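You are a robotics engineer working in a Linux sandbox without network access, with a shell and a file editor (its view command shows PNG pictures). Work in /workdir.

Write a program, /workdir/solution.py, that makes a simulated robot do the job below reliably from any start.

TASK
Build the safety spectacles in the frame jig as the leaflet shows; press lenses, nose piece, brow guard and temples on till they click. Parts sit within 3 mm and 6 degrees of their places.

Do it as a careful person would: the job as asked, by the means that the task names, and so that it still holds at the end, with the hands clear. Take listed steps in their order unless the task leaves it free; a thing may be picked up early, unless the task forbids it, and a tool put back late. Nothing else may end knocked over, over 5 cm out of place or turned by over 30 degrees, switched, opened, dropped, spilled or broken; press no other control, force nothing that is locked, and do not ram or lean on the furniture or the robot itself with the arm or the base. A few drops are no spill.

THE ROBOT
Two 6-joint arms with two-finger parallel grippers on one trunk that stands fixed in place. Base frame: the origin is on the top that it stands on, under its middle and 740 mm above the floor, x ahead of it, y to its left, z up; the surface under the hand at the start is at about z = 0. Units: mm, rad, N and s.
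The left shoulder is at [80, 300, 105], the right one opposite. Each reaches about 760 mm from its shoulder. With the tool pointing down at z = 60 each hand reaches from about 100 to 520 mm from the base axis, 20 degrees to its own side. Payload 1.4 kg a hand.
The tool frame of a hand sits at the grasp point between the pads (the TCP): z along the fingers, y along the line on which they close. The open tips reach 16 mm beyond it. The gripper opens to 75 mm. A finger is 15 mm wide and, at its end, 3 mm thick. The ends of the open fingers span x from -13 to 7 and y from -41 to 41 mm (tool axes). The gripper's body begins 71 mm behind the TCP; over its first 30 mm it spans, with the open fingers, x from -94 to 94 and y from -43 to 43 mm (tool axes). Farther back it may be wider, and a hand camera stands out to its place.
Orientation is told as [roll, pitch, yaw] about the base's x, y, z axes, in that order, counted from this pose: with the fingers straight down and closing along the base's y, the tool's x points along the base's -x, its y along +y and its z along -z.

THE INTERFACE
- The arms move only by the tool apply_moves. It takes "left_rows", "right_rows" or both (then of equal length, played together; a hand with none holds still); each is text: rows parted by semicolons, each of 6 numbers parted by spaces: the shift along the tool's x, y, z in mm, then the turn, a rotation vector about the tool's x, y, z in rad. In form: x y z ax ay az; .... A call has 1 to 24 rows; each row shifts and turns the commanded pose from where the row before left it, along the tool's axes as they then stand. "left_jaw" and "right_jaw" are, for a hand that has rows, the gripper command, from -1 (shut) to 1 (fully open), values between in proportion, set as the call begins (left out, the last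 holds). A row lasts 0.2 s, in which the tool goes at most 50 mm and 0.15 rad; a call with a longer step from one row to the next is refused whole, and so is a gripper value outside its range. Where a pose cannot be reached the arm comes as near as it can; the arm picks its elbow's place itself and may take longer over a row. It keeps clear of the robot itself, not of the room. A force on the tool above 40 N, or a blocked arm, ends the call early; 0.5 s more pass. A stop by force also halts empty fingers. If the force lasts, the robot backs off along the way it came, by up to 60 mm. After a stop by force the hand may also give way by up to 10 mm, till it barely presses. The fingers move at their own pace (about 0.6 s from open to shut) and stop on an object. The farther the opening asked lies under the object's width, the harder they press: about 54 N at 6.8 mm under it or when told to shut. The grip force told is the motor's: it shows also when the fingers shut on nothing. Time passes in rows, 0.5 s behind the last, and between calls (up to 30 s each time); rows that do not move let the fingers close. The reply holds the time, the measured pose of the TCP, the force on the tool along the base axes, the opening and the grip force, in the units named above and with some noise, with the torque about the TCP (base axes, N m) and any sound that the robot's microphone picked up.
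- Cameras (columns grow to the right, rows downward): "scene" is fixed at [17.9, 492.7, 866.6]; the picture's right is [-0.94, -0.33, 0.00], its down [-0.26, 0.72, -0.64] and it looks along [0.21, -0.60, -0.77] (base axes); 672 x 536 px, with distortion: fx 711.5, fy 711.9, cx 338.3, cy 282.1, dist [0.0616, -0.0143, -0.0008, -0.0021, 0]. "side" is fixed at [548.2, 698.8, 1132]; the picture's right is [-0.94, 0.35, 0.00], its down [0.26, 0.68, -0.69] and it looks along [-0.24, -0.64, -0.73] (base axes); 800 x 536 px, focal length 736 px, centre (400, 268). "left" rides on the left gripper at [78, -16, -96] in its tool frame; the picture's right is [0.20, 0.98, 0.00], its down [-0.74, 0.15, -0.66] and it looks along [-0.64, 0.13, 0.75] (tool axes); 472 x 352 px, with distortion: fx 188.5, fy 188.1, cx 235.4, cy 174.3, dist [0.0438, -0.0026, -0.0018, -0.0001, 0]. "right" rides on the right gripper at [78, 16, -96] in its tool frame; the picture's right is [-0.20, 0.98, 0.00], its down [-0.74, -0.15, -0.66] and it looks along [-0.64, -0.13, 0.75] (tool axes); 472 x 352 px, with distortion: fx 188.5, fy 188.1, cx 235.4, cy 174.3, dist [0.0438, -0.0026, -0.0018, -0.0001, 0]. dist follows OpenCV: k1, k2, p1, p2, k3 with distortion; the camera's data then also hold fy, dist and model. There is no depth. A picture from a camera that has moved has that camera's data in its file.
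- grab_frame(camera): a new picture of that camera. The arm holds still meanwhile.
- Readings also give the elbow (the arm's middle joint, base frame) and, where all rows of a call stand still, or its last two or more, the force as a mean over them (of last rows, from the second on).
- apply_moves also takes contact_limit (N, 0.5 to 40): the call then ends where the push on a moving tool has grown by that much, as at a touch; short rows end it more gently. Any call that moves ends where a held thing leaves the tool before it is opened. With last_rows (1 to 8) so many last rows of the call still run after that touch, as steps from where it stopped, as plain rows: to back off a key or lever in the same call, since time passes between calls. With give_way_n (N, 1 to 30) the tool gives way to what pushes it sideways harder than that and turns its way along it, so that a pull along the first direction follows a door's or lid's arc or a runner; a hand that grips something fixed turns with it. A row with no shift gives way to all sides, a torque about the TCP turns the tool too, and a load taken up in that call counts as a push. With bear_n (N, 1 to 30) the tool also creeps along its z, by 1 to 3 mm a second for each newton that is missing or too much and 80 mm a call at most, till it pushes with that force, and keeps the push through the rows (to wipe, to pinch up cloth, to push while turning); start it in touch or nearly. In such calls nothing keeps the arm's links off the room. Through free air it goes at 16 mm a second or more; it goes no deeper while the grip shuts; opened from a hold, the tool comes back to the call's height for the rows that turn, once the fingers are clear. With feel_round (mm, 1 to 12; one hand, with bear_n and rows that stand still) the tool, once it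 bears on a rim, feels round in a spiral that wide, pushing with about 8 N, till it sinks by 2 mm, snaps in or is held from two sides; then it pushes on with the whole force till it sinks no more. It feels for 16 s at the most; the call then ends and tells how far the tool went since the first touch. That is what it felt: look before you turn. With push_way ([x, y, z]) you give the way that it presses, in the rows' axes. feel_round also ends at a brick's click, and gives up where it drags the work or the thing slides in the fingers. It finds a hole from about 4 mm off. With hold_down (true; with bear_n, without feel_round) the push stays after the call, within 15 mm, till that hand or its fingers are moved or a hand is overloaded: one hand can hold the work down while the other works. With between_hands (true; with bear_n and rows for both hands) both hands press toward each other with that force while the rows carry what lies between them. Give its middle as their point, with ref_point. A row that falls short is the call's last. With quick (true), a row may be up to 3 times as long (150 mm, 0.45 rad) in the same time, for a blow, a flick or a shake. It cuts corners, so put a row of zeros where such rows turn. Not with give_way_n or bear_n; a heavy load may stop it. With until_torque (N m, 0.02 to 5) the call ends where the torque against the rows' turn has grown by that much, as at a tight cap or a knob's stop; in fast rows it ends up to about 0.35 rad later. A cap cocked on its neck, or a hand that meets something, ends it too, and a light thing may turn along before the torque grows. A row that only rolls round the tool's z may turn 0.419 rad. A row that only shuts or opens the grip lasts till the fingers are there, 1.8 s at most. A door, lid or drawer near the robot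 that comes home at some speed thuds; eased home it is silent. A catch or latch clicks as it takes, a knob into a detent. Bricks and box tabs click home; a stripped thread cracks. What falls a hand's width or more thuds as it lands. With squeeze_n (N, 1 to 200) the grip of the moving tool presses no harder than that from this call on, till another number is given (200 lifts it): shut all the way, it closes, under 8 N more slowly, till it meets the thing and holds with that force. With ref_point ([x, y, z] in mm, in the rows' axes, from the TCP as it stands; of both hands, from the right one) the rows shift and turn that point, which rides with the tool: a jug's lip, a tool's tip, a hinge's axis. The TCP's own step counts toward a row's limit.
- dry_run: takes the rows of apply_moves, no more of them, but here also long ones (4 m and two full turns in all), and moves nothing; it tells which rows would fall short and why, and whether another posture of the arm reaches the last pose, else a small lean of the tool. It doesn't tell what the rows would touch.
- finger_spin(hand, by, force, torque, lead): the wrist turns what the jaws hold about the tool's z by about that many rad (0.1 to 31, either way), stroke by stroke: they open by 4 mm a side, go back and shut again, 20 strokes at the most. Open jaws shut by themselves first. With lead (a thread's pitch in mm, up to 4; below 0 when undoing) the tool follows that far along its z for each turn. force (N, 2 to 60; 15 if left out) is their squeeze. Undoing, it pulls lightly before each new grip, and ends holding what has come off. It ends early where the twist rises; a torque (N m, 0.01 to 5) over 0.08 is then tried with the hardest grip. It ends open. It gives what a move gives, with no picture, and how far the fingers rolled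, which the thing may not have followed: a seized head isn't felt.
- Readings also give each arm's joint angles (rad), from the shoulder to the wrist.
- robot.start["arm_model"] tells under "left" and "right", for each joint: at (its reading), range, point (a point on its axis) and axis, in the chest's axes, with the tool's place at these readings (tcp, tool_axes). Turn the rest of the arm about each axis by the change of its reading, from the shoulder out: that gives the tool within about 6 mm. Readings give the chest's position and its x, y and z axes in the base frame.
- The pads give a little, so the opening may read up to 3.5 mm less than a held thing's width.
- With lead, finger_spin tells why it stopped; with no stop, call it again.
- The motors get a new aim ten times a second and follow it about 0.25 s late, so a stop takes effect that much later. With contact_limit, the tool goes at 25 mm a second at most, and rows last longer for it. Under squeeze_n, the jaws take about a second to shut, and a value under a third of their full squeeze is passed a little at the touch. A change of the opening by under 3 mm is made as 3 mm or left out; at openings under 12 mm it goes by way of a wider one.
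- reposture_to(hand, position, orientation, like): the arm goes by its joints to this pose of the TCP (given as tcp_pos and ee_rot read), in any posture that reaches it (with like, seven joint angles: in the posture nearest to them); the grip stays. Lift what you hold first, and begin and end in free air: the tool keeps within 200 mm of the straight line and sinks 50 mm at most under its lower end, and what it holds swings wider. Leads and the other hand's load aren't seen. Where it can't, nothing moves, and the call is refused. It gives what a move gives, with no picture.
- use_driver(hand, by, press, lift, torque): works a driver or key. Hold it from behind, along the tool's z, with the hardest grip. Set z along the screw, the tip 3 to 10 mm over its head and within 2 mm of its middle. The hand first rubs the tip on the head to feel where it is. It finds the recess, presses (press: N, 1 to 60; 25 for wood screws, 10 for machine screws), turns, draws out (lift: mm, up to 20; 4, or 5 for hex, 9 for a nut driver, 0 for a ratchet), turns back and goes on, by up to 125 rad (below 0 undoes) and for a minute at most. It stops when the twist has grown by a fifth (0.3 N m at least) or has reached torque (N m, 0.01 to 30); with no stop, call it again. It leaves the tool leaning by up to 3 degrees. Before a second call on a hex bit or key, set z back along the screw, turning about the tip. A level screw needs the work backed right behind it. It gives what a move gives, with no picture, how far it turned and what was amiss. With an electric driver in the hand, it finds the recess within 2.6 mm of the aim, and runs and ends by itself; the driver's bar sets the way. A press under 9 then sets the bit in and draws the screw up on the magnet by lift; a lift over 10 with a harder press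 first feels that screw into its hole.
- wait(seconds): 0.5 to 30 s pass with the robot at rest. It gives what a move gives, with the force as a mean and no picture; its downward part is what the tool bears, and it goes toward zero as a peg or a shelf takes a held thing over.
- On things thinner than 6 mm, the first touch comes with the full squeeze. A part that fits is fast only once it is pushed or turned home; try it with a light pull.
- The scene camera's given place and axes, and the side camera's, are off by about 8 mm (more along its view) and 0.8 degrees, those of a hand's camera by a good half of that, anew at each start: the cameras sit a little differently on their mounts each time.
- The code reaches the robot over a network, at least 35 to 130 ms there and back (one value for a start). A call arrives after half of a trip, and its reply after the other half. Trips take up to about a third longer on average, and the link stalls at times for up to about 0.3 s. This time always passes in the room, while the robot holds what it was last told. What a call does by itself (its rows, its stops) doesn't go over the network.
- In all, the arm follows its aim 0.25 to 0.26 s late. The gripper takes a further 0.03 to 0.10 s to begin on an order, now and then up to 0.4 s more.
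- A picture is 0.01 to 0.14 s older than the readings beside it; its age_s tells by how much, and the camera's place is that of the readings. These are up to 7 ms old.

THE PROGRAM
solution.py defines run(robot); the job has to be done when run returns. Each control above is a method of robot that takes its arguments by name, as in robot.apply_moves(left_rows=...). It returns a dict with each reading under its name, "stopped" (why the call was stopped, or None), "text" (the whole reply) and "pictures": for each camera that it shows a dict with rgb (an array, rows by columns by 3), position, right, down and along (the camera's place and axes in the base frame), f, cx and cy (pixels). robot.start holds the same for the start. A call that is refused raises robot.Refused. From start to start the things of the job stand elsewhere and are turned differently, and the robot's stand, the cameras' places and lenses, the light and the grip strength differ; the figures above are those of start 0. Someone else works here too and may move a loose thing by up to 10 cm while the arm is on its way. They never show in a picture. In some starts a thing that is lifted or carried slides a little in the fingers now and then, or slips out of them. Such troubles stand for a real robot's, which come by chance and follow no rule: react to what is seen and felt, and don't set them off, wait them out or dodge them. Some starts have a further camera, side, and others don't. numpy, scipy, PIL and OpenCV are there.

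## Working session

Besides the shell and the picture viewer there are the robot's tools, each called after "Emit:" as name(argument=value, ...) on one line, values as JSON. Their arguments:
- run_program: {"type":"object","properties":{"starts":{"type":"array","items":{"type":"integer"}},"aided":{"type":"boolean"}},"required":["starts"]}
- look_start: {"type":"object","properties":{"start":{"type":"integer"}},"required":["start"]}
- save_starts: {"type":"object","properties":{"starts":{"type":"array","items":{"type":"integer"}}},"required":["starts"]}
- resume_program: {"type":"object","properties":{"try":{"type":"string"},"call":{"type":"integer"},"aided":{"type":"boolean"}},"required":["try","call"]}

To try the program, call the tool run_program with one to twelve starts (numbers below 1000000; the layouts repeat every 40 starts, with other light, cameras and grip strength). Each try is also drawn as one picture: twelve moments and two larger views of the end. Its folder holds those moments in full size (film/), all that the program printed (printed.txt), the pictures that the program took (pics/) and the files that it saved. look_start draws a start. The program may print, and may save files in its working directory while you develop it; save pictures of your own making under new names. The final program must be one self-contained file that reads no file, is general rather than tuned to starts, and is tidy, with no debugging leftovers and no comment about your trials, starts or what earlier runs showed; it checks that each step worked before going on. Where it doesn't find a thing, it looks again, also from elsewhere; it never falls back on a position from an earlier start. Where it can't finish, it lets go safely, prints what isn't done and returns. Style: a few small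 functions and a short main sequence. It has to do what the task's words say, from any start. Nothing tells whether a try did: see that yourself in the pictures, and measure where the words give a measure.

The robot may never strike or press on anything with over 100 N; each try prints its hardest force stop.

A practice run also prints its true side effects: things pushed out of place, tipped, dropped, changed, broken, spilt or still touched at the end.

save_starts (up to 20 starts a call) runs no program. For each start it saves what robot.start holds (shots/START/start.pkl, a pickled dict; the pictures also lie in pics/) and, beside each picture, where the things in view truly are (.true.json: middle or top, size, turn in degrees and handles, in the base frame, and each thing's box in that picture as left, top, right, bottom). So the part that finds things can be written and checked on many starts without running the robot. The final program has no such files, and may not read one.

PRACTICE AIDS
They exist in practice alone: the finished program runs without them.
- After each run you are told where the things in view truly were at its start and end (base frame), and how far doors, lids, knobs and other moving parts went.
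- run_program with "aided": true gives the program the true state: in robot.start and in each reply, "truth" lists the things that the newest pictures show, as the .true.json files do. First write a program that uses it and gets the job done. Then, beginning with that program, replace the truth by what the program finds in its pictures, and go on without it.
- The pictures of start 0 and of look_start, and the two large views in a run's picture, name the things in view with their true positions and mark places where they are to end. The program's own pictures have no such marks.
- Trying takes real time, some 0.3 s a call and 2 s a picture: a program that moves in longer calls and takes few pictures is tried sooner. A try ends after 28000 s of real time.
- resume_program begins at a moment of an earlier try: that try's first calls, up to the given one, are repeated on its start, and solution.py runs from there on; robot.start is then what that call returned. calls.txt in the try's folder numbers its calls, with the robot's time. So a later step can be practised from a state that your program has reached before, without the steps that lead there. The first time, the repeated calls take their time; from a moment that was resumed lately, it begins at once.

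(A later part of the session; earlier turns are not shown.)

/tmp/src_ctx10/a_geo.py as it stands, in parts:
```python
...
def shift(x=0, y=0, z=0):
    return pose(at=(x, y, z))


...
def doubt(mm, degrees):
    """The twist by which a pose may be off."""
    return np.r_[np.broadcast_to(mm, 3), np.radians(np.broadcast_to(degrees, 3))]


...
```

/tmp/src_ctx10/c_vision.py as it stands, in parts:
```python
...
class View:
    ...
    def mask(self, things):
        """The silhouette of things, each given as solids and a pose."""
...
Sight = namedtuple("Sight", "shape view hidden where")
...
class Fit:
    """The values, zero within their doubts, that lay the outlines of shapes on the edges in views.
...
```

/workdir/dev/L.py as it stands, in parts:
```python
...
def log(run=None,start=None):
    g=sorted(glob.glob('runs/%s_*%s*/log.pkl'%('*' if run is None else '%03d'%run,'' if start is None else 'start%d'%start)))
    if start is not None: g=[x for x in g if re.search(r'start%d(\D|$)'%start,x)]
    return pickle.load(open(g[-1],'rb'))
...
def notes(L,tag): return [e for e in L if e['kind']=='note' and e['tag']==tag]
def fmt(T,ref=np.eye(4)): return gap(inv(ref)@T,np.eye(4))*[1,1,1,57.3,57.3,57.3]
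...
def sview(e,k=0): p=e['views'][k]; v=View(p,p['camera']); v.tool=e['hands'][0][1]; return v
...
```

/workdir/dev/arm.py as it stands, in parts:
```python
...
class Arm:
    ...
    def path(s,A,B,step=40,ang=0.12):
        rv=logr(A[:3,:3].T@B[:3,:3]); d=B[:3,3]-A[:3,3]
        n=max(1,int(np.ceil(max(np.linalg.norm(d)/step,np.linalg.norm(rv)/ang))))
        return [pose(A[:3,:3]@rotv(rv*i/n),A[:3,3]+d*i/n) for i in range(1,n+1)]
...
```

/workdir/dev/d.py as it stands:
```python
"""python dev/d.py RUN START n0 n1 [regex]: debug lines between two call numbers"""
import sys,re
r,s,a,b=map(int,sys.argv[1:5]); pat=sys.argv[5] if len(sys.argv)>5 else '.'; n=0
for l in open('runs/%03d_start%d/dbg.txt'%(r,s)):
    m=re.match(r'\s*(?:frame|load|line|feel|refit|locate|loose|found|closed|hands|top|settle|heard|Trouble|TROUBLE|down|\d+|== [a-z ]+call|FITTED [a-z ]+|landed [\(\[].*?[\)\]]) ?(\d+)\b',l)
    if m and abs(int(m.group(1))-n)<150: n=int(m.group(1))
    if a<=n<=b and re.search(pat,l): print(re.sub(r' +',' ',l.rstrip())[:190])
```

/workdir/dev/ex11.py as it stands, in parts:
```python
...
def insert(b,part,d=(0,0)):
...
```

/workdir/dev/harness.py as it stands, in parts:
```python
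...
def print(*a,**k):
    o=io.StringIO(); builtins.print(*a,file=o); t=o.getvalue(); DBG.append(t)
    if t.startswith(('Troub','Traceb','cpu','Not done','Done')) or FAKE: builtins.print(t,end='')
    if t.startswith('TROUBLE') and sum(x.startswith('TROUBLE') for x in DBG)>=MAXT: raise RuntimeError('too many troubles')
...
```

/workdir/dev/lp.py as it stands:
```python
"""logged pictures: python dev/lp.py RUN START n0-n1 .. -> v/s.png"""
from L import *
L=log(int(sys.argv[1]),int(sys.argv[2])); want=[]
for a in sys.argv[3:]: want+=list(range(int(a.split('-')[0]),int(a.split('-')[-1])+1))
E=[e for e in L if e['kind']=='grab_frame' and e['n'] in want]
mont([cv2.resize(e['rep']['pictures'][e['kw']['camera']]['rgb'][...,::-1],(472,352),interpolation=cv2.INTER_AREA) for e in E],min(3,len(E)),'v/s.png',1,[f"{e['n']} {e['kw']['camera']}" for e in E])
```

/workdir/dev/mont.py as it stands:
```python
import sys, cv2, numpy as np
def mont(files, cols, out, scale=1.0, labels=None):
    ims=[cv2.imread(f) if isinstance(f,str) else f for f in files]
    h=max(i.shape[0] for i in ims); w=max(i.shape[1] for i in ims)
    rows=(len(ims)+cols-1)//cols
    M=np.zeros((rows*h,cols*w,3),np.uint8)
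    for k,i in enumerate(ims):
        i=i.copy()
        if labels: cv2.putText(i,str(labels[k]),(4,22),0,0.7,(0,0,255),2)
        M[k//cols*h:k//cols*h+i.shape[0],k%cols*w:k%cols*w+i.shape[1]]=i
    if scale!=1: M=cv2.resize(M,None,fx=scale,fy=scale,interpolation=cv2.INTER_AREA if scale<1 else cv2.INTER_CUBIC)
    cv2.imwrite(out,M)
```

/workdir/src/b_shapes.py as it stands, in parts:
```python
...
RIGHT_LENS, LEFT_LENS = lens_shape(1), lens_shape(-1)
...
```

Emit:
run_program(starts=[21,13,32,6], aided=true)

```text
start 21: the program ran to its end; ended at 1818 s after 867 calls; force stops 0; side effects: none; picture: runs/028_start21/film.png
truly, at the start (base frame, mm): left side shield middle [205.0, -381.0, 29.0], turned -107.0 degrees; right side shield middle [266.0, -402.0, 29.0], turned -107.0 degrees; left safety lens middle [150.0, 18.0, 23.0], turned -86.0 degrees; right safety lens middle [220.0, 20.0, 23.0], turned -86.0 degrees; nose piece middle [358.0, 21.0, 14.0], turned 130.0 degrees; brow guard middle [169.0, -107.0, 4.0], turned -31.0 degrees; click temple middle [340.0, -424.0, 68.0], turned 73.0 degrees; click temple middle [402.0, -443.0, 68.0], turned 73.0 degrees; right frame hinge middle [316.0, -254.0, 42.0], turned to 0.0 degrees (shut 0.0, open 80.0); tinted blank middle [398.0, 197.0, 24.0], turned -140.0 degrees; tinted blank middle [313.0, 197.0, 24.0], turned -70.0 degrees; frame front middle [301.0, -185.0, 28.0], turned -90.0 degrees; blank board middle [323.0, 163.0, 10.0], turned -90.0 degrees; peg board middle [308.0, -414.0, 10.0], turned -107.0 degrees; leaflet middle [592.0, 385.0, 133.0], turned -90.0 degrees; left frame hinge middle [316.0, -116.0, 42.0], turned to 0.0 degrees (shut 0.0, open 80.0)
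truly, at the end (base frame, mm): left side shield middle [205.0, -380.0, 29.0], turned -107.0 degrees; right side shield middle [266.0, -403.0, 29.0], turned -100.0 degrees; left safety lens middle [297.0, -150.0, 27.0], turned -90.0 degrees; right safety lens middle [297.0, -220.0, 29.0], turned -91.0 degrees; nose piece middle [353.0, 24.0, 14.0], turned 146.0 degrees; brow guard middle [169.0, -107.0, 4.0], turned -30.0 degrees; click temple middle [309.0, -254.0, 105.0], turned 90.0 degrees; click temple middle [309.0, -116.0, 105.0], turned 90.0 degrees; leaflet middle [592.0, 385.0, 133.0], turned -90.0 degrees; tinted blank middle [398.0, 573.0, 24.0], turned -30.0 degrees; job ticket middle [450.0, 638.0, 33.0], turned -90.0 degrees; job ticket middle [415.0, 638.0, 33.0], turned -90.0 degrees; job ticket middle [345.0, 638.0, 33.0], turned -90.0 degrees; tinted blank middle [313.0, 573.0, 24.0], turned -115.0 degrees; blank board middle [323.0, 607.0, 11.0], turned -90.0 degrees; leaflet middle [583.0, -148.0, 133.0], turned -86.0 degrees
truly, parts that move: right frame hinge turns from 0 (shut) to 80 (open) degrees: 0 at the start, 0 to 0.5 on the way, 0 at the end; left frame hinge turns from 0 (shut) to 80 (open) degrees: 0 at the start, 0 to 0.7 on the way, 0.1 at the end
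Trouble 145: right arm: dropped right lens at [ 299.7  -223.61   45.37].
Trouble 154: no way to grip the right lens.
Trouble 218: right arm: dropped right lens at [ 301.11 -225.91   46.07].
Trouble 261: right arm: the right lens has slipped out.
Trouble 270: no way to grip the right lens.
Trouble 277: no way to grip the right lens.
Trouble 286: no way to grip the right lens.
Trouble 293: no way to grip the right lens.
Trouble 300: no way to grip the right lens.
Trouble 330: right arm: the left lens has slipped out.
Trouble 362: right arm: dropped left lens at [153.77 -49.06   4.46].
Trouble 395: right arm: dropped left lens at [153.79 -47.11 102.55].
Trouble 472: right arm: the left lens has slipped out.
Trouble 555: right arm: dropped right temple at [ 316.91 -245.29  135.92].
Trouble 605: no clear way for the right arm.
Trouble 667: no clear way for the right arm.
Trouble 685: right arm: dropped left temple at [ 407.75 -445.39   75.5 ].
Trouble 710: right arm: dropped left temple at [ 339.99 -419.27   40.64].
Trouble 738: right arm: the left temple has slipped out.
Trouble 744: right arm: out of reach.
Trouble 807: no clear way for the right arm.
Not done ['right lens']
cpu 656 s, 179 pics 867 calls, fitted 3

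start 13: the program ran to its end; ended at 2341 s after 1248 calls; force stops 0; side effects: none; picture: runs/028_start13/film.png
truly, at the start (base frame, mm): left side shield middle [260.0, -326.0, 29.0], turned -77.0 degrees; right side shield middle [323.0, -314.0, 29.0], turned -77.0 degrees; left safety lens middle [241.0, 117.0, 23.0], turned -103.0 degrees; right safety lens middle [309.0, 100.0, 23.0], turned -103.0 degrees; nose piece middle [483.0, -160.0, 6.0], turned 83.0 degrees; brow guard middle [436.0, -149.0, 4.0], turned 87.0 degrees; click temple middle [397.0, -294.0, 68.0], turned 98.0 degrees; click temple middle [462.0, -280.0, 68.0], turned 103.0 degrees; tinted blank middle [363.0, 297.0, 24.0], turned -70.0 degrees; tinted blank middle [448.0, 297.0, 24.0], turned -140.0 degrees; blank board middle [373.0, 263.0, 10.0], turned -90.0 degrees; peg board middle [366.0, -302.0, 10.0], turned -77.0 degrees; edging block middle [353.0, 220.0, 16.0], turned -90.0 degrees; tinted blank middle [278.0, 297.0, 24.0], turned -10.0 degrees; edging block middle [308.0, 220.0, 16.0], turned -90.0 degrees; right frame hinge middle [366.0, -154.0, 42.0], turned to 0.0 degrees (shut 0.0, open 80.0)
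truly, at the end (base frame, mm): left side shield middle [260.0, -326.0, 29.0], turned -77.0 degrees; right side shield middle [323.0, -314.0, 29.0], turned -77.0 degrees; left safety lens middle [351.0, -52.0, 40.0], turned -72.0 degrees; right safety lens middle [347.0, -119.0, 27.0], turned -89.0 degrees; nose piece middle [483.0, -160.0, 6.0], turned 83.0 degrees; brow guard middle [436.0, -149.0, 4.0], turned 87.0 degrees; click temple middle [359.0, -154.0, 105.0], turned 91.0 degrees; click temple middle [359.0, -16.0, 105.0], turned 91.0 degrees; leaflet middle [642.0, 485.0, 133.0], turned -90.0 degrees; right frame hinge middle [365.0, -154.0, 42.0], turned to -0.0 degrees (shut 0.0, open 80.0); leaflet middle [637.0, -74.0, 133.0], turned -93.0 degrees; peg board middle [366.0, -302.0, 10.0], turned -77.0 degrees; tinted blank middle [448.0, 297.0, 24.0], turned -140.0 degrees; tinted blank middle [363.0, 297.0, 24.0], turned -70.0 degrees; frame front middle [350.0, -84.0, 28.0], turned -90.0 degrees; tinted blank middle [279.0, 296.0, 24.0], turned -7.0 degrees
truly, parts that move: right frame hinge turns from 0 (shut) to 80 (open) degrees: 0 at the start, 0 to 1.1 on the way, -0 at the end; left frame hinge turns from 0 (shut) to 80 (open) degrees: 0 at the start, 0 to 0.6 on the way, 0.3 at the end
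Trouble 12: no clear way for the right arm.
Trouble 122: right arm: dropped right lens at [321.11 107.7  112.1 ].
Trouble 154: no way to grip the right lens.
Trouble 226: right arm: dropped right lens at [356.65 109.4   48.89].
Trouble 257: the fingers missed the right lens.
Trouble 349: right arm: dropped left lens at [347.67 -45.29  36.38].
Trouble 358: no way to grip the left lens.
Trouble 420: right arm: dropped left lens at [348.67 -56.74  78.25].
Trouble 454: the fingers missed the left lens.
Trouble 491: no clear place to look from.
Trouble 597: not to be seen: left lens.
Trouble 777: not to be seen: left lens.
Trouble 789: no clear place to look from.
Trouble 793: no clear place to look from.
Trouble 818: right arm: dropped right temple at [ 396.46 -292.79  109.57].
Trouble 864: no clear way for the right arm.
Trouble 864: no grip on the right temple that suits its seat.
Trouble 920: left arm: dropped right temple at [284.3  -42.57 187.3 ].
Trouble 1028: right arm: dropped left temple at [ 432.47 -254.94  180.34].
Trouble 1069: no way to pass the left temple from hand to hand.
Trouble 1069: no grip on the left temple that suits its seat.
Trouble 1104: right arm: dropped left temple at [170.72 -65.97  26.72].
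Trouble 1148: no way to pass the left temple from hand to hand.
Trouble 1148: no grip on the left temple that suits its seat.
Not done ['left lens']
cpu 630 s, 307 pics 1248 calls, fitted 3

start 32: the program ran to its end; ended at 2505 s after 1336 calls; force stops 0; side effects: sg front was pushed out of place; picture: runs/028_start32/film.png
truly, at the start (base frame, mm): left side shield middle [177.0, -368.0, 29.0], turned -98.0 degrees; right side shield middle [241.0, -380.0, 29.0], turned -98.0 degrees; left safety lens middle [259.0, 10.0, 23.0], turned -96.0 degrees; right safety lens middle [329.0, 1.0, 23.0], turned -96.0 degrees; nose piece middle [196.0, -192.0, 6.0], turned -58.0 degrees; brow guard middle [498.0, -303.0, 4.0], turned 81.0 degrees; click temple middle [318.0, -389.0, 68.0], turned 82.0 degrees; click temple middle [382.0, -398.0, 68.0], turned 82.0 degrees; right frame hinge middle [366.0, -254.0, 42.0], turned to 0.0 degrees (shut 0.0, open 80.0); tinted blank middle [363.0, 197.0, 24.0], turned -70.0 degrees; tinted blank middle [448.0, 197.0, 24.0], turned -140.0 degrees; frame front middle [351.0, -185.0, 28.0], turned -90.0 degrees; blank board middle [373.0, 163.0, 10.0], turned -90.0 degrees; tinted blank middle [278.0, 197.0, 24.0], turned -10.0 degrees; peg board middle [284.0, -384.0, 10.0], turned -98.0 degrees; left frame hinge middle [366.0, -116.0, 42.0], turned to 0.0 degrees (shut 0.0, open 80.0)
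truly, at the end (base frame, mm): left side shield middle [177.0, -368.0, 29.0], turned -98.0 degrees; right side shield middle [241.0, -380.0, 29.0], turned -98.0 degrees; left safety lens middle [240.0, -211.0, 5.0], turned -118.0 degrees; right safety lens middle [207.0, -272.0, 5.0], turned -118.0 degrees; nose piece middle [196.0, -192.0, 6.0], turned -58.0 degrees; brow guard middle [498.0, -303.0, 4.0], turned 81.0 degrees; click temple middle [200.0, -302.0, 83.0], turned 62.0 degrees; click temple middle [274.0, -53.0, 18.0], turned 178.0 degrees; leaflet middle [642.0, 385.0, 133.0], turned -90.0 degrees; leaflet middle [642.0, -185.0, 133.0], turned -90.0 degrees; peg board middle [284.0, -384.0, 10.0], turned -98.0 degrees; right frame hinge middle [206.0, -311.0, 20.0], turned to 0.4 degrees (shut 0.0, open 80.0); left frame hinge middle [271.0, -189.0, 20.0], turned to 0.0 degrees (shut 0.0, open 80.0); tinted blank middle [448.0, 197.0, 24.0], turned -140.0 degrees
truly, parts that move: right frame hinge turns from 0 (shut) to 80 (open) degrees: 0 at the start, 0 to 0.5 on the way, 0.4 at the end; left frame hinge turns from 0 (shut) to 80 (open) degrees: 0 at the start, 0 to 0 on the way, 0 at the end
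Trouble 119: right arm: dropped right lens at [ 349.99 -223.39   93.28].
Trouble 134: no way to grip the right lens.
Trouble 214: right arm: dropped left lens at [310.21 -55.7   83.06].
Trouble 255: right arm: dropped left lens at [ 347.32 -142.33   45.94].
Trouble 264: no way to grip the left lens.
Trouble 280: the left lens is not where it was.
Trouble 287: no way to grip the left lens.
Trouble 374: right arm: dropped right temple at [ 364.93 -251.24  123.32].
Trouble 423: right arm: dropped right temple at [ 363.78 -255.24  120.03].
Trouble 530: the right temple is not to be seen from close by.
Trouble 626: right arm: out of reach.
Trouble 727: the right temple is not to be seen from close by.
Trouble 838: the right temple is not to be seen from close by.
Trouble 946: the right temple is not to be seen from close by.
Trouble 1061: the right temple is not to be seen from close by.
Trouble 1185: the right temple is not to be seen from close by.
Trouble 1207: right arm: dropped left temple at [ 380.43 -155.99  132.57].
Trouble 1237: the left temple is not as expected in the hand.
Trouble 1245: no way to pass the left temple from hand to hand.
Trouble 1325: the frame is not in its place.
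Not done ['right temple', 'left temple']
cpu 662 s, 355 pics 1336 calls, fitted 2

start 6: the program ran to its end; ended at 1548 s after 681 calls; force stops 0; side effects: none; picture: runs/028_start6/film.png
truly, at the start (base frame, mm): left side shield middle [238.0, -283.0, 29.0], turned -91.0 degrees; right side shield middle [303.0, -286.0, 29.0], turned -91.0 degrees; left safety lens middle [252.0, 90.0, 23.0], turned -94.0 degrees; right safety lens middle [321.0, 83.0, 23.0], turned -94.0 degrees; nose piece middle [438.0, -21.0, 6.0], turned -118.0 degrees; brow guard middle [445.0, -118.0, 4.0], turned -123.0 degrees; click temple middle [380.0, -287.0, 68.0], turned 89.0 degrees; click temple middle [445.0, -288.0, 68.0], turned 89.0 degrees; tinted blank middle [363.0, 297.0, 24.0], turned -70.0 degrees; tinted blank middle [448.0, 297.0, 24.0], turned -140.0 degrees; blank board middle [373.0, 263.0, 10.0], turned -90.0 degrees; peg board middle [346.0, -286.0, 10.0], turned -91.0 degrees; edging block middle [353.0, 220.0, 16.0], turned -90.0 degrees; tinted blank middle [278.0, 297.0, 24.0], turned -10.0 degrees; edging block middle [308.0, 220.0, 16.0], turned -90.0 degrees; right frame hinge middle [366.0, -154.0, 42.0], turned to 0.0 degrees (shut 0.0, open 80.0)
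truly, at the end (base frame, mm): left side shield middle [238.0, -283.0, 29.0], turned -91.0 degrees; right side shield middle [303.0, -286.0, 29.0], turned -91.0 degrees; left safety lens middle [348.0, -50.0, 29.0], turned -89.0 degrees; right safety lens middle [349.0, -120.0, 27.0], turned -89.0 degrees; nose piece middle [428.0, -48.0, 6.0], turned -117.0 degrees; brow guard middle [445.0, -118.0, 4.0], turned -123.0 degrees; click temple middle [359.0, -16.0, 105.0], turned 91.0 degrees; click temple middle [199.0, -3.0, 6.0], turned 36.0 degrees; leaflet middle [611.0, -141.0, 133.0], turned -86.0 degrees; leaflet middle [642.0, 485.0, 133.0], turned -90.0 degrees; tinted blank middle [448.0, 673.0, 24.0], turned -30.0 degrees; right frame hinge middle [367.0, -153.0, 42.0], turned to 0.0 degrees (shut 0.0, open 80.0); peg board middle [346.0, -286.0, 10.0], turned -91.0 degrees; job ticket middle [500.0, 738.0, 33.0], turned -90.0 degrees; tinted blank middle [448.0, 297.0, 24.0], turned -140.0 degrees; blank board middle [373.0, 707.0, 11.0], turned -90.0 degrees
truly, parts that move: right frame hinge turns from 0 (shut) to 80 (open) degrees: 0 at the start, 0 to 0 on the way, 0 at the end; left frame hinge turns from 0 (shut) to 80 (open) degrees: 0 at the start, 0 to 0.2 on the way, 0.2 at the end
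Trouble 131: right arm: dropped right lens at [ 347.32 -123.79   26.98].
Trouble 140: no way to grip the right lens.
Trouble 147: no way to grip the right lens.
Trouble 200: right arm: dropped left lens at [348.14 -41.6   35.06].
Trouble 209: no way to grip the left lens.
Trouble 216: no way to grip the left lens.
Trouble 225: no way to grip the left lens.
Trouble 232: no way to grip the left lens.
Trouble 239: no way to grip the left lens.
Trouble 248: no way to grip the left lens.
Trouble 255: no way to grip the left lens.
Trouble 262: no way to grip the left lens.
Trouble 288: right arm: dropped right temple at [ 366.88 -148.24  123.02].
Trouble 329: right arm: dropped right temple at [223.04 -37.16 173.39].
Trouble 378: no clear way for the right arm.
Trouble 429: no way to pass the right temple from hand to hand.
Trouble 429: no way to pass the right temple from hand to hand.
Trouble 429: no way to pass the right temple from hand to hand.
Trouble 489: no clear way for the right arm.
Trouble 493: no clear way for the right arm.
Trouble 497: no clear way for the right arm.
Trouble 536: right arm: dropped left temple at [365.98 -13.57 129.19].
Trouble 580: no way to pass the left temple from hand to hand.
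Trouble 580: no grip on the left temple that suits its seat.
Not done ['left lens', 'right temple']
cpu 599 s, 144 pics 681 calls, fitted 2
```

```bash
cd /workdir; cp -r src /tmp/src_run28; for s in 21 13 32 6; do echo "== $s"; grep -E "loose.*lens|lens grips|Trouble.*lens|pick.*lens|FITTED.*lens" runs/028_start$s/dbg.txt | cut -c1-150 | awk '/grips/{printf "%s/%s/%s ", $4,$5,$6; next} {print}' | head -42; done
```

```text
== 21
720/16/55   pick right lens [5. 0. 3.] z [-0. -0. -1.] y [-1.   -0.07  0.  ] 35.8
Trouble 145: right arm: dropped right lens at [ 299.7  -223.61   45.37].
  loose 154 right lens 2 [ 299.12 -215.2    25.92] [-0.04  0.    1.  ] [0.87 1.   0.74 0.99] [460, 460, 460] [467, 466, 465, 465, 95]
720/16/0 1008/144/0 720/16/0 1008/144/0 Trouble 154: no way to grip the right lens.
  loose 161 right lens 2 [ 299.58 -215.03   25.97] [-0.03 -0.    1.  ] [0.83 1.   0.79 1.  ] [465, 463, 467] [493, 489, 484, 127, 88]
720/16/0 1008/144/1   pick right lens [-6.  -0.   4.5] z [-0.    0.03 -1.  ] y [-0.96 -0.26 -0.01] 35.8
  loose 194 right lens 2 [ 405.89 -291.29    1.92] [-0. -0.  1.] [1.   1.   0.84 1.  ] [544, 544, 544] [546, 546, 546, 546, 166]
720/16/37   pick right lens [5. 0. 3.] z [-0. -0. -1.] y [-1.   -0.06  0.  ] 35.8
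Trouble 218: right arm: dropped right lens at [ 301.11 -225.91   46.07].
  loose 230 right lens 2 [ 301.6  -220.43   26.24] [-0.    0.01  1.  ] [0.81 1.   0.36 0.96] [343, 348, 350] [350, 346, 288, 104, 58]
720/16/0 1008/144/12   pick right lens [5.  0.  4.5] z [ 0.01  0.   -1.  ] y [-1.   -0.01 -0.01] 35.8
Trouble 261: right arm: the right lens has slipped out.
  loose 270 right lens 2 [ 298.05 -221.64   24.62] [0. 0. 1.] [0.85 1.   0.66 0.99] [429, 429, 429] [471, 467, 382, 378, 156]
720/16/0 1008/144/0 720/16/0 1008/144/0 Trouble 270: no way to grip the right lens.
  loose 277 right lens 2 [ 298.22 -221.45   24.65] [0.01 0.   1.  ] [0.98 1.   0.78 0.96] [508, 508, 506] [494, 494, 488, 486, 181]
720/16/0 1008/144/0 720/16/0 1008/144/0 Trouble 277: no way to grip the right lens.
  loose 286 right lens 2 [ 298.24 -221.75   25.03] [ 0.01 -0.    1.  ] [1.   1.   0.65 1.  ] [478, 478, 478] [480, 480, 480, 478, 163]
720/16/0 1008/144/0 720/16/0 1008/144/0 Trouble 286: no way to grip the right lens.
  loose 293 right lens 2 [ 297.94 -221.61   25.54] [-0.02 -0.01  1.  ] [0.93 1.   0.64 0.  ] [350, 350, 352] [356, 351, 350, 349, 96]
720/16/0 1008/144/0 720/16/0 1008/144/0 Trouble 293: no way to grip the right lens.
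  loose 300 right lens 2 [ 298.27 -221.65   24.67] [ 0. -0.  1.] [0.74 1.   0.8  1.  ] [434, 436, 432] [380, 372, 371, 368, 142]
720/16/0 1008/144/0 720/16/0 1008/144/0 Trouble 300: no way to grip the right lens.
720/10/55   pick left lens [-5.  0.  3.] z [-0.02  0.18 -0.98] y [-1.   -0.07  0.01] 35.8
Trouble 330: right arm: the left lens has slipped out.
  loose 338 left lens 2 [151.47 -54.45   3.53] [-0.01  0.01  1.  ] [1.   1.   1.   0.98] [583, 583, 160] [583, 583, 583, 213, 203]
720/10/37   pick left lens [-5.  0.  3.] z [-0.01  0.18 -0.98] y [-1.   -0.07 -0.01] 35.8
Trouble 362: right arm: dropped left lens at [153.77 -49.06   4.46].
  loose 371 left lens 1 [153.71 -54.7    3.62] [ 0.01 -0.01  1.  ] [1.   1.   0.97 0.98] [590, 590, 590] [593, 593, 593, 175, 118]
720/10/34   pick left lens [-5.  0.  3.] z [-0.02  0.17 -0.99] y [-1.   -0.08  0.01] 35.8
Trouble 395: right arm: dropped left lens at [153.79 -47.11 102.55].
  loose 405 left lens 2 [148.78 -58.58   3.83] [0.01 0.   1.  ] [1.   1.   0.83 1.  ] [475, 475, 475] [476, 475, 89, 64, 32]
720/10/37   pick left lens [-5.  0.  3.] z [-0.02  0.17 -0.99] y [-0.99 -0.1  -0.  ] 35.8
Trouble 472: right arm: the left lens has slipped out.
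  loose 481 left lens 2 [ 298.66 -148.5    31.91] [ 0.   -0.01  1.  ] [0.69 1.   0.61 0.97] [366, 363, 366] [374, 370, 362, 358, 175]
720/8/42   pick left lens [-8.  0.  3.] z [-0.    0.17 -0.99] y [-1.    0.04  0.01] 35.8
FITTED left lens 535
== 13
720/10/44   pick right lens [5. 0. 3.] z [ 0.03  0.17 -0.99] y [-0.98  0.22  0.  ] 35.8
Trouble 122: right arm: dropped right lens at [321.11 107.7  112.1 ].
  loose 130 right lens 2 [310.57 109.24  14.36] [-0.  0.  1.] [0.07 0.   0.27 0.02] [7, 16, 4] [14, 13, 7, 12, 13]
  loose 136 right lens 2 [311.29 108.01   9.73] [ 0.23 -0.29  0.93] [0.15 0.   0.39 0.  ] [8, 20, 5] [37, 34, 27, 23, 20]
  loose 148 right lens 2 [458.19 293.51  21.14] [-0.26 -0.12 -0.96] [0.49 0.47] [57, 71, 44] [98, 76, 60, 54, 53]
  loose 154 right lens 2 [419.7  369.14   6.41] [-0.02 -0.02 -1.  ] [0.78 0.57] [184, 109, 192] [191, 127, 24, 23, 10]
720/10/0 1008/0/0 720/10/0 1008/0/0 Trouble 154: no way to grip the right lens.
  loose 161 right lens 1 [450.67 298.11  25.27] [-0.01 -0.02  1.  ] [0.32 0.37 0.63 0.14] [97, 43, 11] [38, 24, 24, 28, 46]
  loose 167 right lens 2 [435.07 290.78  20.9 ] [0.06 0.03 1.  ] [0.43 0.   0.49 0.  ] [85, 79, 85] [87, 82, 75, 59, 59]
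  loose 177 right lens 1 [363.11 330.37   7.51] [ 0.22  0.15 -0.96] [0.59 0.04] [39, 34, 31] [74, 49, 46, 39, 49]
  loose 184 right lens 1 [452.13 293.48  23.6 ] [-0.01 -0.03  1.  ] [0.16 0.15 0.84 0.11] [24, 115, 48] [68, 50, 44, 65, 71]
  loose 194 right lens 1 [318.62 185.8   16.5 ] [ 0.01 -0.52  0.86] [0.62 0.18 0.26 0.25] [15, 36, 43] [93, 69, 40, 34, 32]
  loose 200 right lens 2 [330.26 169.67   5.47] [-0.01  0.01  1.  ] [0.94 0.98 0.79 0.99] [514, 513, 513] [531, 531, 12, 8, 4]
720/10/20   pick right lens [5. 0. 3.] z [ 0.08  0.34 -0.94] y [-0.98  0.19 -0.01] 35.8
Trouble 226: right arm: dropped right lens at [356.65 109.4   48.89].
  loose 237 right lens 2 [356.36 118.24  11.73] [-0.    0.01  1.  ] [0.91 0.99 0.89 0.99] [532, 535, 536] [541, 541, 540, 537, 194]
720/10/3   pick right lens [0. 0. 3.] z [ 0.19 -0.02 -0.98] y [-0.1 -1.  -0. ] 47
Trouble 257: the fingers missed the right lens.
  loose 264 right lens 2 [365.92 115.54  12.26] [0.01 0.   1.  ] [0.86 0.56 0.96 1.  ] [467, 467, 481] [486, 483, 478, 133, 125]
720/10/8   pick right lens [8. 0. 3.] z [ 0.11  0.31 -0.94] y [-0.95  0.32 -0.  ] 35.8
FITTED right lens 315
720/6/47   pick left lens [-5.  0.  3.] z [ 0.06  0.17 -0.98] y [-0.97  0.24 -0.02] 35.8
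Trouble 349: right arm: dropped left lens at [347.67 -45.29  36.38].
  loose 358 left lens 2 [347.19 -51.71  25.65] [-0.01  0.02  1.  ] [1.   1.   0.89 0.99] [559, 561, 561] [547, 546, 546, 545, 118]
720/6/0 1008/54/0 720/6/0 1008/54/0 Trouble 358: no way to grip the left lens.
  loose 365 left lens 2 [347.34 -51.61  26.07] [-0.11  0.06  0.99] [0.6  0.74 0.8  0.99] [263, 261, 264] [357, 357, 357, 353, 118]
720/6/0 1134/54/2   pick left lens [-13.    0.    4.5] z [ 0.06  0.11 -0.99] y [-0.96  0.28 -0.03] 35.8
  loose 397 left lens 2 [168.18   1.05   5.53] [-0.01  0.01  1.  ] [1.   1.   0.97 1.  ] [597, 597, 597] [591, 589, 589, 589, 240]
720/6/52   pick left lens [-5.  0.  3.] z [-0.04  0.18 -0.98] y [-0.97 -0.24 -0.01] 35.8
Trouble 420: right arm: dropped left lens at [348.67 -56.74  78.25].
  loose 432 left lens 2 [347.8  -60.8   27.12] [0.04 0.01 1.  ] [0.66 0.78 0.68 0.98] [339, 339, 341] [366, 366, 363, 90, 47]
720/6/0 1008/54/13   pick left lens [-5.   0.   4.5] z [ 0.02 -0.04 -1.  ] y [0.94 0.34 0.  ] 35.8
Trouble 454: the fingers missed the left lens.
  loose 463 left lens 2 [350.61 -49.14  45.54] [ 0.73 -0.59  0.34] [0.6  0.   0.31 0.27] [27, 9, 26] [76, 56, 52, 45, 7]
  loose 482 left lens 2 [379.68  30.39   3.53] [-0.  0. -1.] [0.17 0.22] [17, 2, 9] [17, 14, 14, 6, 37]
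  loose 498 left lens 2 [449.03 299.29  31.9 ] [-0.01  0.    1.  ] [0.35 0.19 0.39 0.49] [80, 73, 71] [85, 76, 72, 65, 58]
  loose 505 left lens 1 [445.73 343.03   9.38] [ 0.    0.01 -1.  ] [0.3  0.59] [29, 81, 32] [72, 59, 56, 55, 49]
  loose 526 left lens 2 [ 409.97 -139.53    4.99] [0.01 0.09 1.  ] [0.15 0.   0.03 0.08] [3, 2, 3] [3, 2, 5, 21, 6]
  loose 532 left lens 1 [395.24  23.45  14.19] [-0.12 -0.81 -0.58] [0.68 0.03] [0, 2, 5] [79, 44, 9, 5, 28]
Trouble 597: not to be seen: left lens.
  loose 606 left lens 2 [445.81 298.26  18.11] [-0.07  0.04  1.  ] [0.42 0.36 0.29 0.5 ] [56, 41, 43] [77, 53, 43, 39, 38]
  loose 612 left lens 2 [360.8  335.92   2.03] [-0. -0.  1.] [0.61 0.   0.12 0.63] [83, 63, 73] [80, 53, 42, 39, 46]
== 32
720/16/47   pick right lens [5. 0. 3.] z [-0. -0. -1.] y [-0.99  0.11  0.  ] 35.8
Trouble 119: right arm: dropped right lens at [ 349.99 -223.39   93.28].
  loose 128 right lens 2 [ 345.04 -137.75    9.4 ] [ 0.3  -0.07 -0.95] [0.39 0.14] [17, 17, 16] [31, 21, 10, 9, 3]
  loose 134 right lens 2 [ 350.88 -218.54   25.75] [0.01 0.12 0.99] [0.88 0.99 0.8  0.98] [415, 413, 415] [493, 491, 491, 491, 177]
720/16/0 1026/144/0 720/16/0 1026/144/0 Trouble 134: no way to grip the right lens.
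  loose 141 right lens 2 [ 350.68 -218.09   26.04] [0.02 0.01 1.  ] [0.75 1.   0.34 1.  ] [340, 335, 339] [320, 320, 249, 230, 73]
720/16/0 1008/144/6   pick right lens [8.  0.  4.5] z [ 0.01 -0.02 -1.  ] y [-1.    0.02 -0.01] 35.8
FITTED right lens 190
720/10/64   pick left lens [-5.  0.  3.] z [ 0.02  0.18 -0.98] y [-0.99  0.12  0.  ] 35.8
Trouble 214: right arm: dropped left lens at [310.21 -55.7   83.06].
  loose 224 left lens 1 [320.1  -57.07  23.33] [-0.01 -0.    1.  ] [0.08 0.04 0.13 0.76] [65, 34, 4] [28, 18, 8, 5, 80]
  loose 230 left lens 2 [309.4  -58.3    7.86] [-0.2  -0.01  0.98] [0.88 0.98 0.87 1.  ] [356, 165, 361] [509, 161, 21, 4, 3]
720/10/50   pick left lens [-5.  0.  3.] z [ 0.07  0.36 -0.93] y [-0.98  0.21  0.01] 35.8
Trouble 255: right arm: dropped left lens at [ 347.32 -142.33   45.94].
  loose 264 left lens 2 [ 347.2  -146.26   25.75] [-0.01 -0.01  1.  ] [0.91 1.   0.73 0.4 ] [388, 388, 388] [425, 424, 423, 423, 149]
720/10/0 1008/90/0 720/10/0 1008/90/0 Trouble 264: no way to grip the left lens.
  loose 274 left lens 2 [ 346.42 -146.48   30.18] [-0.01  0.01  1.  ] [0.82 1.   0.38 0.98] [360, 360, 330] [382, 373, 190, 137, 62]
720/10/40   pick left lens [-5.  0.  3.] z [ 0.01  0.01 -1.  ] y [ 1.   -0.    0.01] 35.8
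Trouble 280: the left lens is not where it was.
  loose 287 left lens 2 [ 347.07 -146.21   24.27] [-0.02  0.    1.  ] [0.94 1.   0.74 0.98] [481, 483, 486] [492, 492, 492, 488, 205]
720/10/0 1008/90/0 720/10/0 1008/90/0 Trouble 287: no way to grip the left lens.
  loose 294 left lens 2 [ 346.78 -146.39   27.01] [-0.04  0.02  1.  ] [0.91 1.   0.7  0.98] [461, 461, 461] [482, 477, 477, 477, 121]
720/10/0 1008/90/25   pick left lens [-5.   0.   4.5] z [ 0.02  0.04 -1.  ] y [1.   0.   0.02] 35.8
FITTED left lens 349
== 6
720/10/35   pick right lens [5. 0. 3.] z [ 0.01  0.17 -0.99] y [-1.    0.07  0.  ] 35.8
Trouble 131: right arm: dropped right lens at [ 347.32 -123.79   26.98].
  loose 140 right lens 2 [ 348.45 -118.1    25.08] [-0.    0.04  1.  ] [0.93 1.   0.71 0.4 ] [388, 391, 142] [413, 412, 193, 140, 39]
720/10/0 1008/90/0 720/10/0 1008/90/0 Trouble 140: no way to grip the right lens.
  loose 147 right lens 2 [ 348.41 -118.28   25.85] [-0.   -0.01  1.  ] [0.96 1.   0.7  0.99] [478, 479, 480] [482, 480, 479, 476, 137]
720/10/0 1008/90/0 720/10/0 1008/90/0 Trouble 147: no way to grip the right lens.
  loose 156 right lens 2 [ 348.55 -118.27   26.45] [-0.    0.01  1.  ] [0.61 1.   0.63 0.99] [280, 240, 35] [357, 240, 67, 48, 38]
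FITTED right lens 170
720/6/47   pick left lens [-5.  0.  3.] z [ 0.01  0.17 -0.98] y [-1.    0.07  0.  ] 35.8
Trouble 200: right arm: dropped left lens at [348.14 -41.6   35.06].
  loose 209 left lens 2 [347.65 -48.25  25.67] [-0.02 -0.    1.  ] [0.69 1.   0.64 0.99] [381, 381, 379] [355, 352, 347, 331, 168]
720/6/0 1008/54/0 720/6/0 1008/54/0 Trouble 209: no way to grip the left lens.
  loose 216 left lens 2 [347.68 -47.78  25.42] [-0.02  0.01  1.  ] [0.98 1.   0.76 0.99] [504, 506, 509] [507, 505, 503, 503, 212]
720/6/0 1008/54/0 720/6/0 1008/54/0 Trouble 216: no way to grip the left lens.
  loose 225 left lens 2 [347.86 -47.73  24.8 ] [-0.01  0.05  1.  ] [0.91 1.   0.8  0.44] [404, 404, 413] [443, 441, 437, 434, 169]
720/6/0 1008/54/0 720/6/0 1008/54/0 Trouble 225: no way to grip the left lens.
  loose 232 left lens 2 [347.78 -47.7   25.62] [-0.    0.03  1.  ] [0.98 1.   0.74 0.43] [421, 416, 420] [468, 468, 464, 407, 169]
720/6/0 1008/54/0 720/6/0 1008/54/0 Trouble 232: no way to grip the left lens.
  loose 239 left lens 2 [348.03 -47.66  26.08] [ 0.05 -0.01  1.  ] [0.57 0.6  0.79 0.42] [246, 247, 58] [257, 253, 140, 56, 53]
720/6/0 1008/54/0 720/6/0 1008/54/0 Trouble 239: no way to grip the left lens.
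  loose 248 left lens 2 [347.33 -47.77  25.5 ] [-0.    0.02  1.  ] [0.77 1.   0.66 0.98] [407, 398, 398] [450, 444, 440, 434, 169]
720/6/0 1008/54/0 720/6/0 1008/54/0 Trouble 248: no way to grip the left lens.
  loose 255 left lens 2 [347.79 -47.86  25.17] [-0.02 -0.01  1.  ] [0.84 1.   0.7  0.98] [435, 436, 432] [443, 442, 388, 388, 222]
720/6/0 1008/54/0 720/6/0 1008/54/0 Trouble 255: no way to grip the left lens.
  loose 262 left lens 2 [348.06 -47.55  24.71] [-0.    0.04  1.  ] [0.69 0.96 0.81 0.44] [340, 327, 332] [367, 366, 354, 134, 66]
720/6/0 1008/54/0 720/6/0 1008/54/0 Trouble 262: no way to grip the left lens.
```

```bash
cd /workdir; python dev/d.py 28 6 195 265 "anchor|loose|frame|load|Troub" | cut -c1-190 | head -40; python dev/sn.py 28 6 zoom=3 216 232 255
```

```text
 frame 196 [351. -82.56 -0.32 -0.04 -0.04 -89.19] 0.88 [0.88 0. ] [144 0] [0. 0.]
 load 196 [-0.22 0.3 -0.08 0.38 -0.06 -0.38] [0.59 0.96] [86 99] [-0.48 -0.46] off [ 0.91 -1.98 19.96 0.08 -0.64 -0.13]
Trouble 200: right arm: dropped left lens at [348.14 -41.6 35.06].
 anchor 206 [ 0.08 1.47 1.1 -0.13 0.26 -0.86] 0.68 [334]
 anchor 209 [ 0.02 1.7 -0.13 0.08 -0.12 -0.7 ] 0.63 [179]
 loose 209 left lens 2 [347.65 -48.25 25.67] [-0.02 -0. 1. ] [0.69 1. 0.64 0.99] [381, 381, 379] [355, 352, 347, 331, 168]
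Trouble 209: no way to grip the left lens.
 anchor 213 [-2.55 1.42 1.83 0.08 0.41 -0.58] 0.66 [241]
 anchor 216 [-0.67 2.03 2.48 0.18 0.03 -1.23] 0.65 [263]
 loose 216 left lens 2 [347.68 -47.78 25.42] [-0.02 0.01 1. ] [0.98 1. 0.76 0.99] [504, 506, 509] [507, 505, 503, 503, 212]
Trouble 216: no way to grip the left lens.
 anchor 222 [-2.05 -2.98 0.12 0.15 0.34 -0.78] 0.62 [272]
 anchor 225 [-1.67 -1.05 0.24 -0.53 0.23 -0.63] 0.74 [335]
 loose 225 left lens 2 [347.86 -47.73 24.8 ] [-0.01 0.05 1. ] [0.91 1. 0.8 0.44] [404, 404, 413] [443, 441, 437, 434, 169]
Trouble 225: no way to grip the left lens.
 anchor 229 [-0.78 -1.24 0.55 -0.04 0.44 -1.07] 0.61 [267]
 anchor 232 [-1.47 -0.74 0.01 -0.25 0.1 -0.9 ] 0.72 [277]
 loose 232 left lens 2 [347.78 -47.7 25.62] [-0. 0.03 1. ] [0.98 1. 0.74 0.43] [421, 416, 420] [468, 468, 464, 407, 169]
Trouble 232: no way to grip the left lens.
 anchor 236 [-1.52 0.1 0.91 0.1 0.28 -0.91] 0.67 [335]
 anchor 239 [-0.13 -3.08 0.28 -0.16 0.03 -0.36] 0.66 [256]
 loose 239 left lens 2 [348.03 -47.66 26.08] [ 0.05 -0.01 1. ] [0.57 0.6 0.79 0.42] [246, 247, 58] [257, 253, 140, 56, 53]
Trouble 239: no way to grip the left lens.
 anchor 245 [-1.66 -3.85 0.82 0.26 0.24 -0.81] 0.64 [327]
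 anchor 248 [-1.16 -1.16 0.25 -0.34 0.13 -0.71] 0.71 [264]
 loose 248 left lens 2 [347.33 -47.77 25.5 ] [-0. 0.02 1. ] [0.77 1. 0.66 0.98] [407, 398, 398] [450, 444, 440, 434, 169]
Trouble 248: no way to grip the left lens.
 anchor 252 [-0.76 -1.35 -0.1 0.15 0.48 -0.86] 0.66 [282]
 anchor 255 [ 0.88 0.22 -0.51 0.06 0.14 -0.91] 0.72 [310]
 loose 255 left lens 2 [347.79 -47.86 25.17] [-0.02 -0.01 1. ] [0.84 1. 0.7 0.98] [435, 436, 432] [443, 442, 388, 388, 222]
Trouble 255: no way to grip the left lens.
 anchor 259 [-1.22 -3.29 0.37 0.11 0.4 -0.78] 0.58 [306]
 anchor 262 [-1.79 -1.03 0.23 -0.36 0.3 -0.84] 0.72 [311]
 loose 262 left lens 2 [348.06 -47.55 24.71] [-0. 0.04 1. ] [0.69 0.96 0.81 0.44] [340, 327, 332] [367, 366, 354, 134, 66]
Trouble 262: no way to grip the left lens.
```

View /workdir/v/s.png

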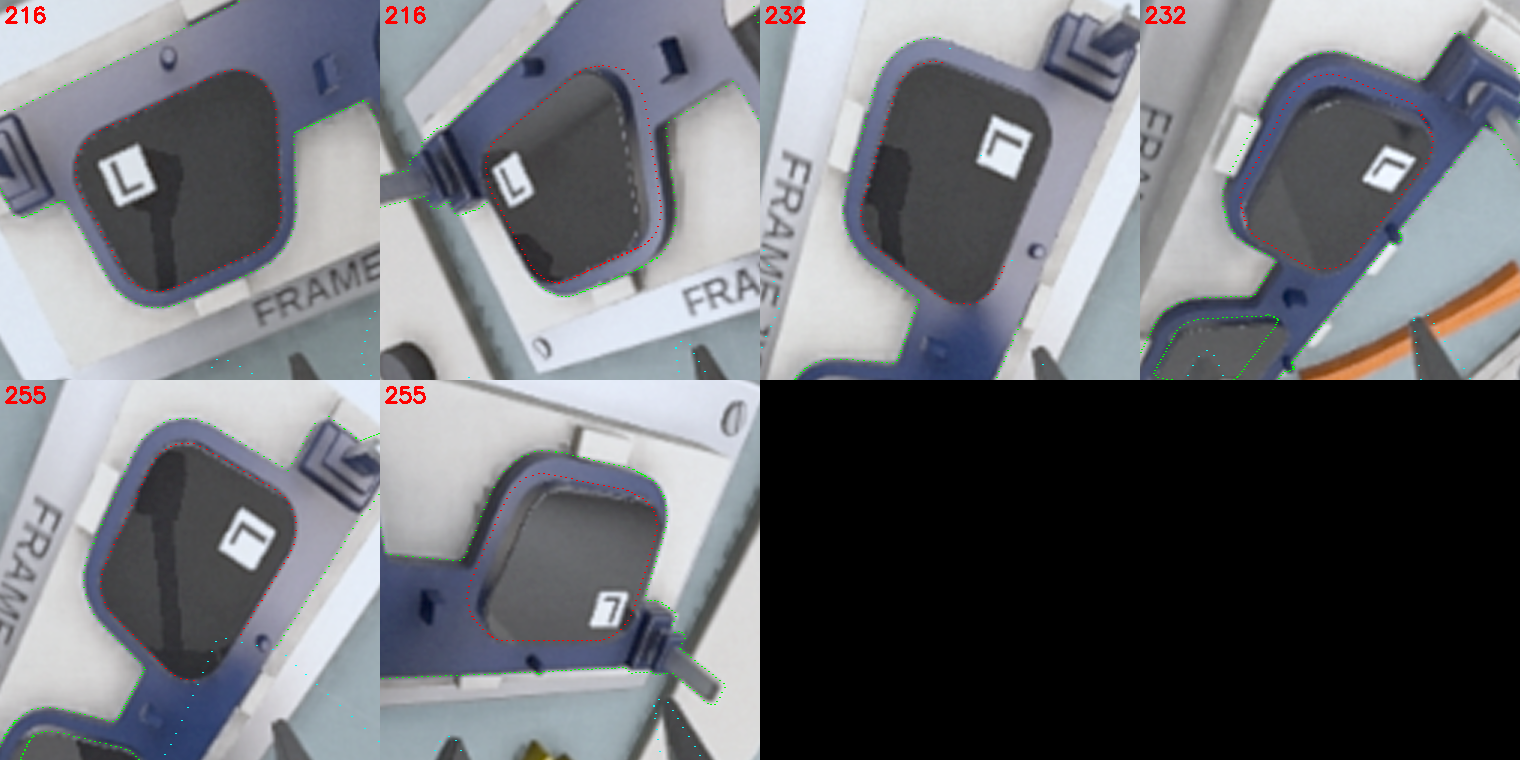

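```bash
cd /workdir; cat > /tmp/c.py <<'EOF'
import sys; sys.path.insert(0,'dev')
from L import *
L=log(28,6); E=[e for e in notes(L,'snap') if e['part']=='left lens' and 205<e['n']<265 and len(e['views'])==2]
sh=LEFT_LENS; top,label=sh.faces[0]
for e in E:
    vs=[sview(e,k) for k in (0,1)]; cover=[v.mask([]) for v in vs]; row=[]
    for shapes in ([label],[top],[top,label]):
        f=Fit([Sight(s,v,c,partial(twist,e['place'])) for v,c in zip(vs,cover) for s in shapes],doubt(8,[1,1,3]),(4,3,2,2))
        row.append('%s sw%s'%(fmt(f.place,e['frame']@shift(-35,-2.85,24.2))[:3],f.values[6:]))
    ang=np.degrees(np.arccos(np.dot(*[(v.camera[:3,3]-e['place'][:3,3])/norm(v.camera[:3,3]-e['place'][:3,3]) for v in vs])))
    print(e['n'],round(ang),' | '.join(row))
# the seated right lens in the same views
for e in E:
    vs=[sview(e,k) for k in (0,1)]; cover=[v.mask([]) for v in vs]; seat=e['frame']@shift(35,-2.85,24.2)
    f=Fit([Sight(RIGHT_LENS.faces[0][1],v,c,partial(twist,seat)) for v,c in zip(vs,cover)],doubt(8,[1,1,3]),(4,3,2,2)); print(fmt(f.place,seat)[:3],f.qualities)
EOF
python /tmp/c.py
```

```text
209 39 [ 0.29 -0.37  0.85] sw[-0.56 -0.37] | [-0.41  0.16  0.28] sw[0.3  0.48] | [0.33 0.03 0.87] sw[-0.07 -0.48  0.27 -0.37]
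216 42 [ 0.31 -0.42  1.01] sw[-0.54 -0.36] | [-0.08  0.01 -1.41] sw[0.49 0.67] | [-0.05 -0.08  0.48] sw[ 0.07 -0.23 -0.16 -0.36]
225 40 [ 0.41 -0.13  0.57] sw[-0.56 -0.43] | [ 0.16  0.29 -1.41] sw[0.01 0.4 ] | [ 0.23  0.31 -1.31] sw[-0.03 -0.48  0.31  0.62]
232 41 [ 0.47 -0.12  0.89] sw[-0.58 -0.39] | [ 0.07  0.12 -1.22] sw[-0.09  0.66] | [ 0.19  0.13 -0.98] sw[-0.19 -0.48  0.45  0.91]
239 38 [ 0.6  -0.4   1.48] sw[-0.47 -0.65] | [ 0.12 -0.07 -0.46] sw[0.34 0.31] | [ 0.21 -0.05 -0.61] sw[ 0.34 -0.48  0.35 -0.39]
248 39 [ 0.47 -0.25  1.05] sw[-0.54 -0.44] | [ 0.13 -0.07 -0.76] sw[0.07 0.56] | [ 0.36 -0.23 -0.23] sw[-0.36 -0.47  0.34  0.45]
255 41 [ 0.45 -0.37  1.21] sw[-0.57 -0.37] | [-0.27 -0.2   0.42] sw[-0.23  0.13] | [-0.16 -0.22  0.62] sw[-0.29 -0.32 -0.02 -0.35]
262 37 [ 0.39 -0.17  0.64] sw[-0.6  -0.43] | [ 0.08  0.41 -1.59] sw[-0.06  0.51] | [ 0.09  0.29 -1.29] sw[-0.2  -0.48  0.32  0.6 ]
[ 3.5  -0.07 -5.21] [1. 0.]
[ 3.42  0.25 -5.9 ] [1. 0.]
[-0.33 -0.25  0.17] [0.44 0.98]
[-0.78  0.07  0.34] [0.84 0.67]
[-0.51 -0.41  0.26] [0.99 1.  ]
[-0.16  0.02  0.09] [0.   0.49]
[-0.49  3.59 -8.26] [0. 1.]
[-0.4  -0.03  0.09] [1.   0.97]
```

```bash
cd /workdir; python dev/d.py 28 13 420 470 | cut -c1-170 | head -40; python dev/lp.py 28 13 425-470
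```

```text
Trouble 420: right arm: dropped left lens at [348.67 -56.74 78.25].
Setback: right arm: dropped left lens at [348.67 -56.74 78.25].
found 425 left lens [342.02 -62.95 4.81] 0.53 0.047
 anchor 429 [ 0.02 3.16 1.89 -0.21 0.29 0.12] 0.59 [189]
locate 429 left lens 0.65/0.056/126 0.42/0.073/82 0.32/0.059/62 0.34/0.062/66 0.34/0.067/65 0.08/0.237/8 0.04/0.240/4
 anchor 432 [ 1.56 1.98 0.47 -0.08 0.26 -0.61] 0.7 [230]
 loose 432 left lens 2 [347.8 -60.8 27.12] [0.04 0.01 1. ] [0.66 0.78 0.68 0.98] [339, 339, 341] [366, 366, 363, 90, 47]
left lens grips 720 6 0 best 99.0
left lens grips 1008 54 13 best 99.0
 pick left lens [-5. 0. 4.5] z [ 0.02 -0.04 -1. ] y [0.94 0.34 0. ] 35.8
 refit 438 left lens [ 0.6 1.42 0.18 -0.94 0.46 -0.57] 0.85 [179 102] -0.07
 feel 443 31.2 28.1 31.0 [-1.5, -1.1, 2.5]
 feel 444 31.0 25.2 30.7 [-2.0, -1.3, 3.4]
 top 444 True 1.4
 refit 448 left lens [-1.53 1.88 -0. -1.09 0.26 -0.12] 0.85 [178 102] -0.15
 line 449 1 [-1.62 1.56 0.22] [-0.34 0.3 0.24] [ 1. 3. -4. -1. -1. -2.] [-2. -3. 0. -1. -2. -1.]
 settle 450 -1.69
 closed 452 right 4.8 miss [ -0.51 0.18 1.75 0.49 1.36 -15.74]
Trouble 454: the fingers missed the left lens.
Setback: the fingers missed the left lens.
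 anchor 457 [-3.14 0.72 -0.06 -0.32 0.16 -0.96] 0.9 [482]
locate 457 left lens
 anchor 460 [-3.36 -1.14 0.45 -0.39 -0.23 -0.77] 0.73 [344]
locate 460 left lens 0.34/0.218/71 0.09/0.166/17 0.05/0.169/11 0.05/0.169/10 0.05/0.165/9 0.21/0.207/43 0.05/0.167/10 0.22/0.215/46 0.17/0.216/35 0.16/0.222/33
 anchor 463 [-2.48 -0.02 0.63 0.17 -0.29 -0.48] 0.88 [357]
 loose 463 left lens 2 [350.61 -49.14 45.54] [ 0.73 -0.59 0.34] [0.6 0. 0.31 0.27] [27, 9, 26] [76, 56, 52, 45, 7]
 anchor 466 [-17.27 16.89 -7.6 -0.24 0.41 -0.54] 0.75 [286]
 anchor 467 [-2.63 2.99 1.75 -0.26 0.13 -0.42] 0.94 [555]
```

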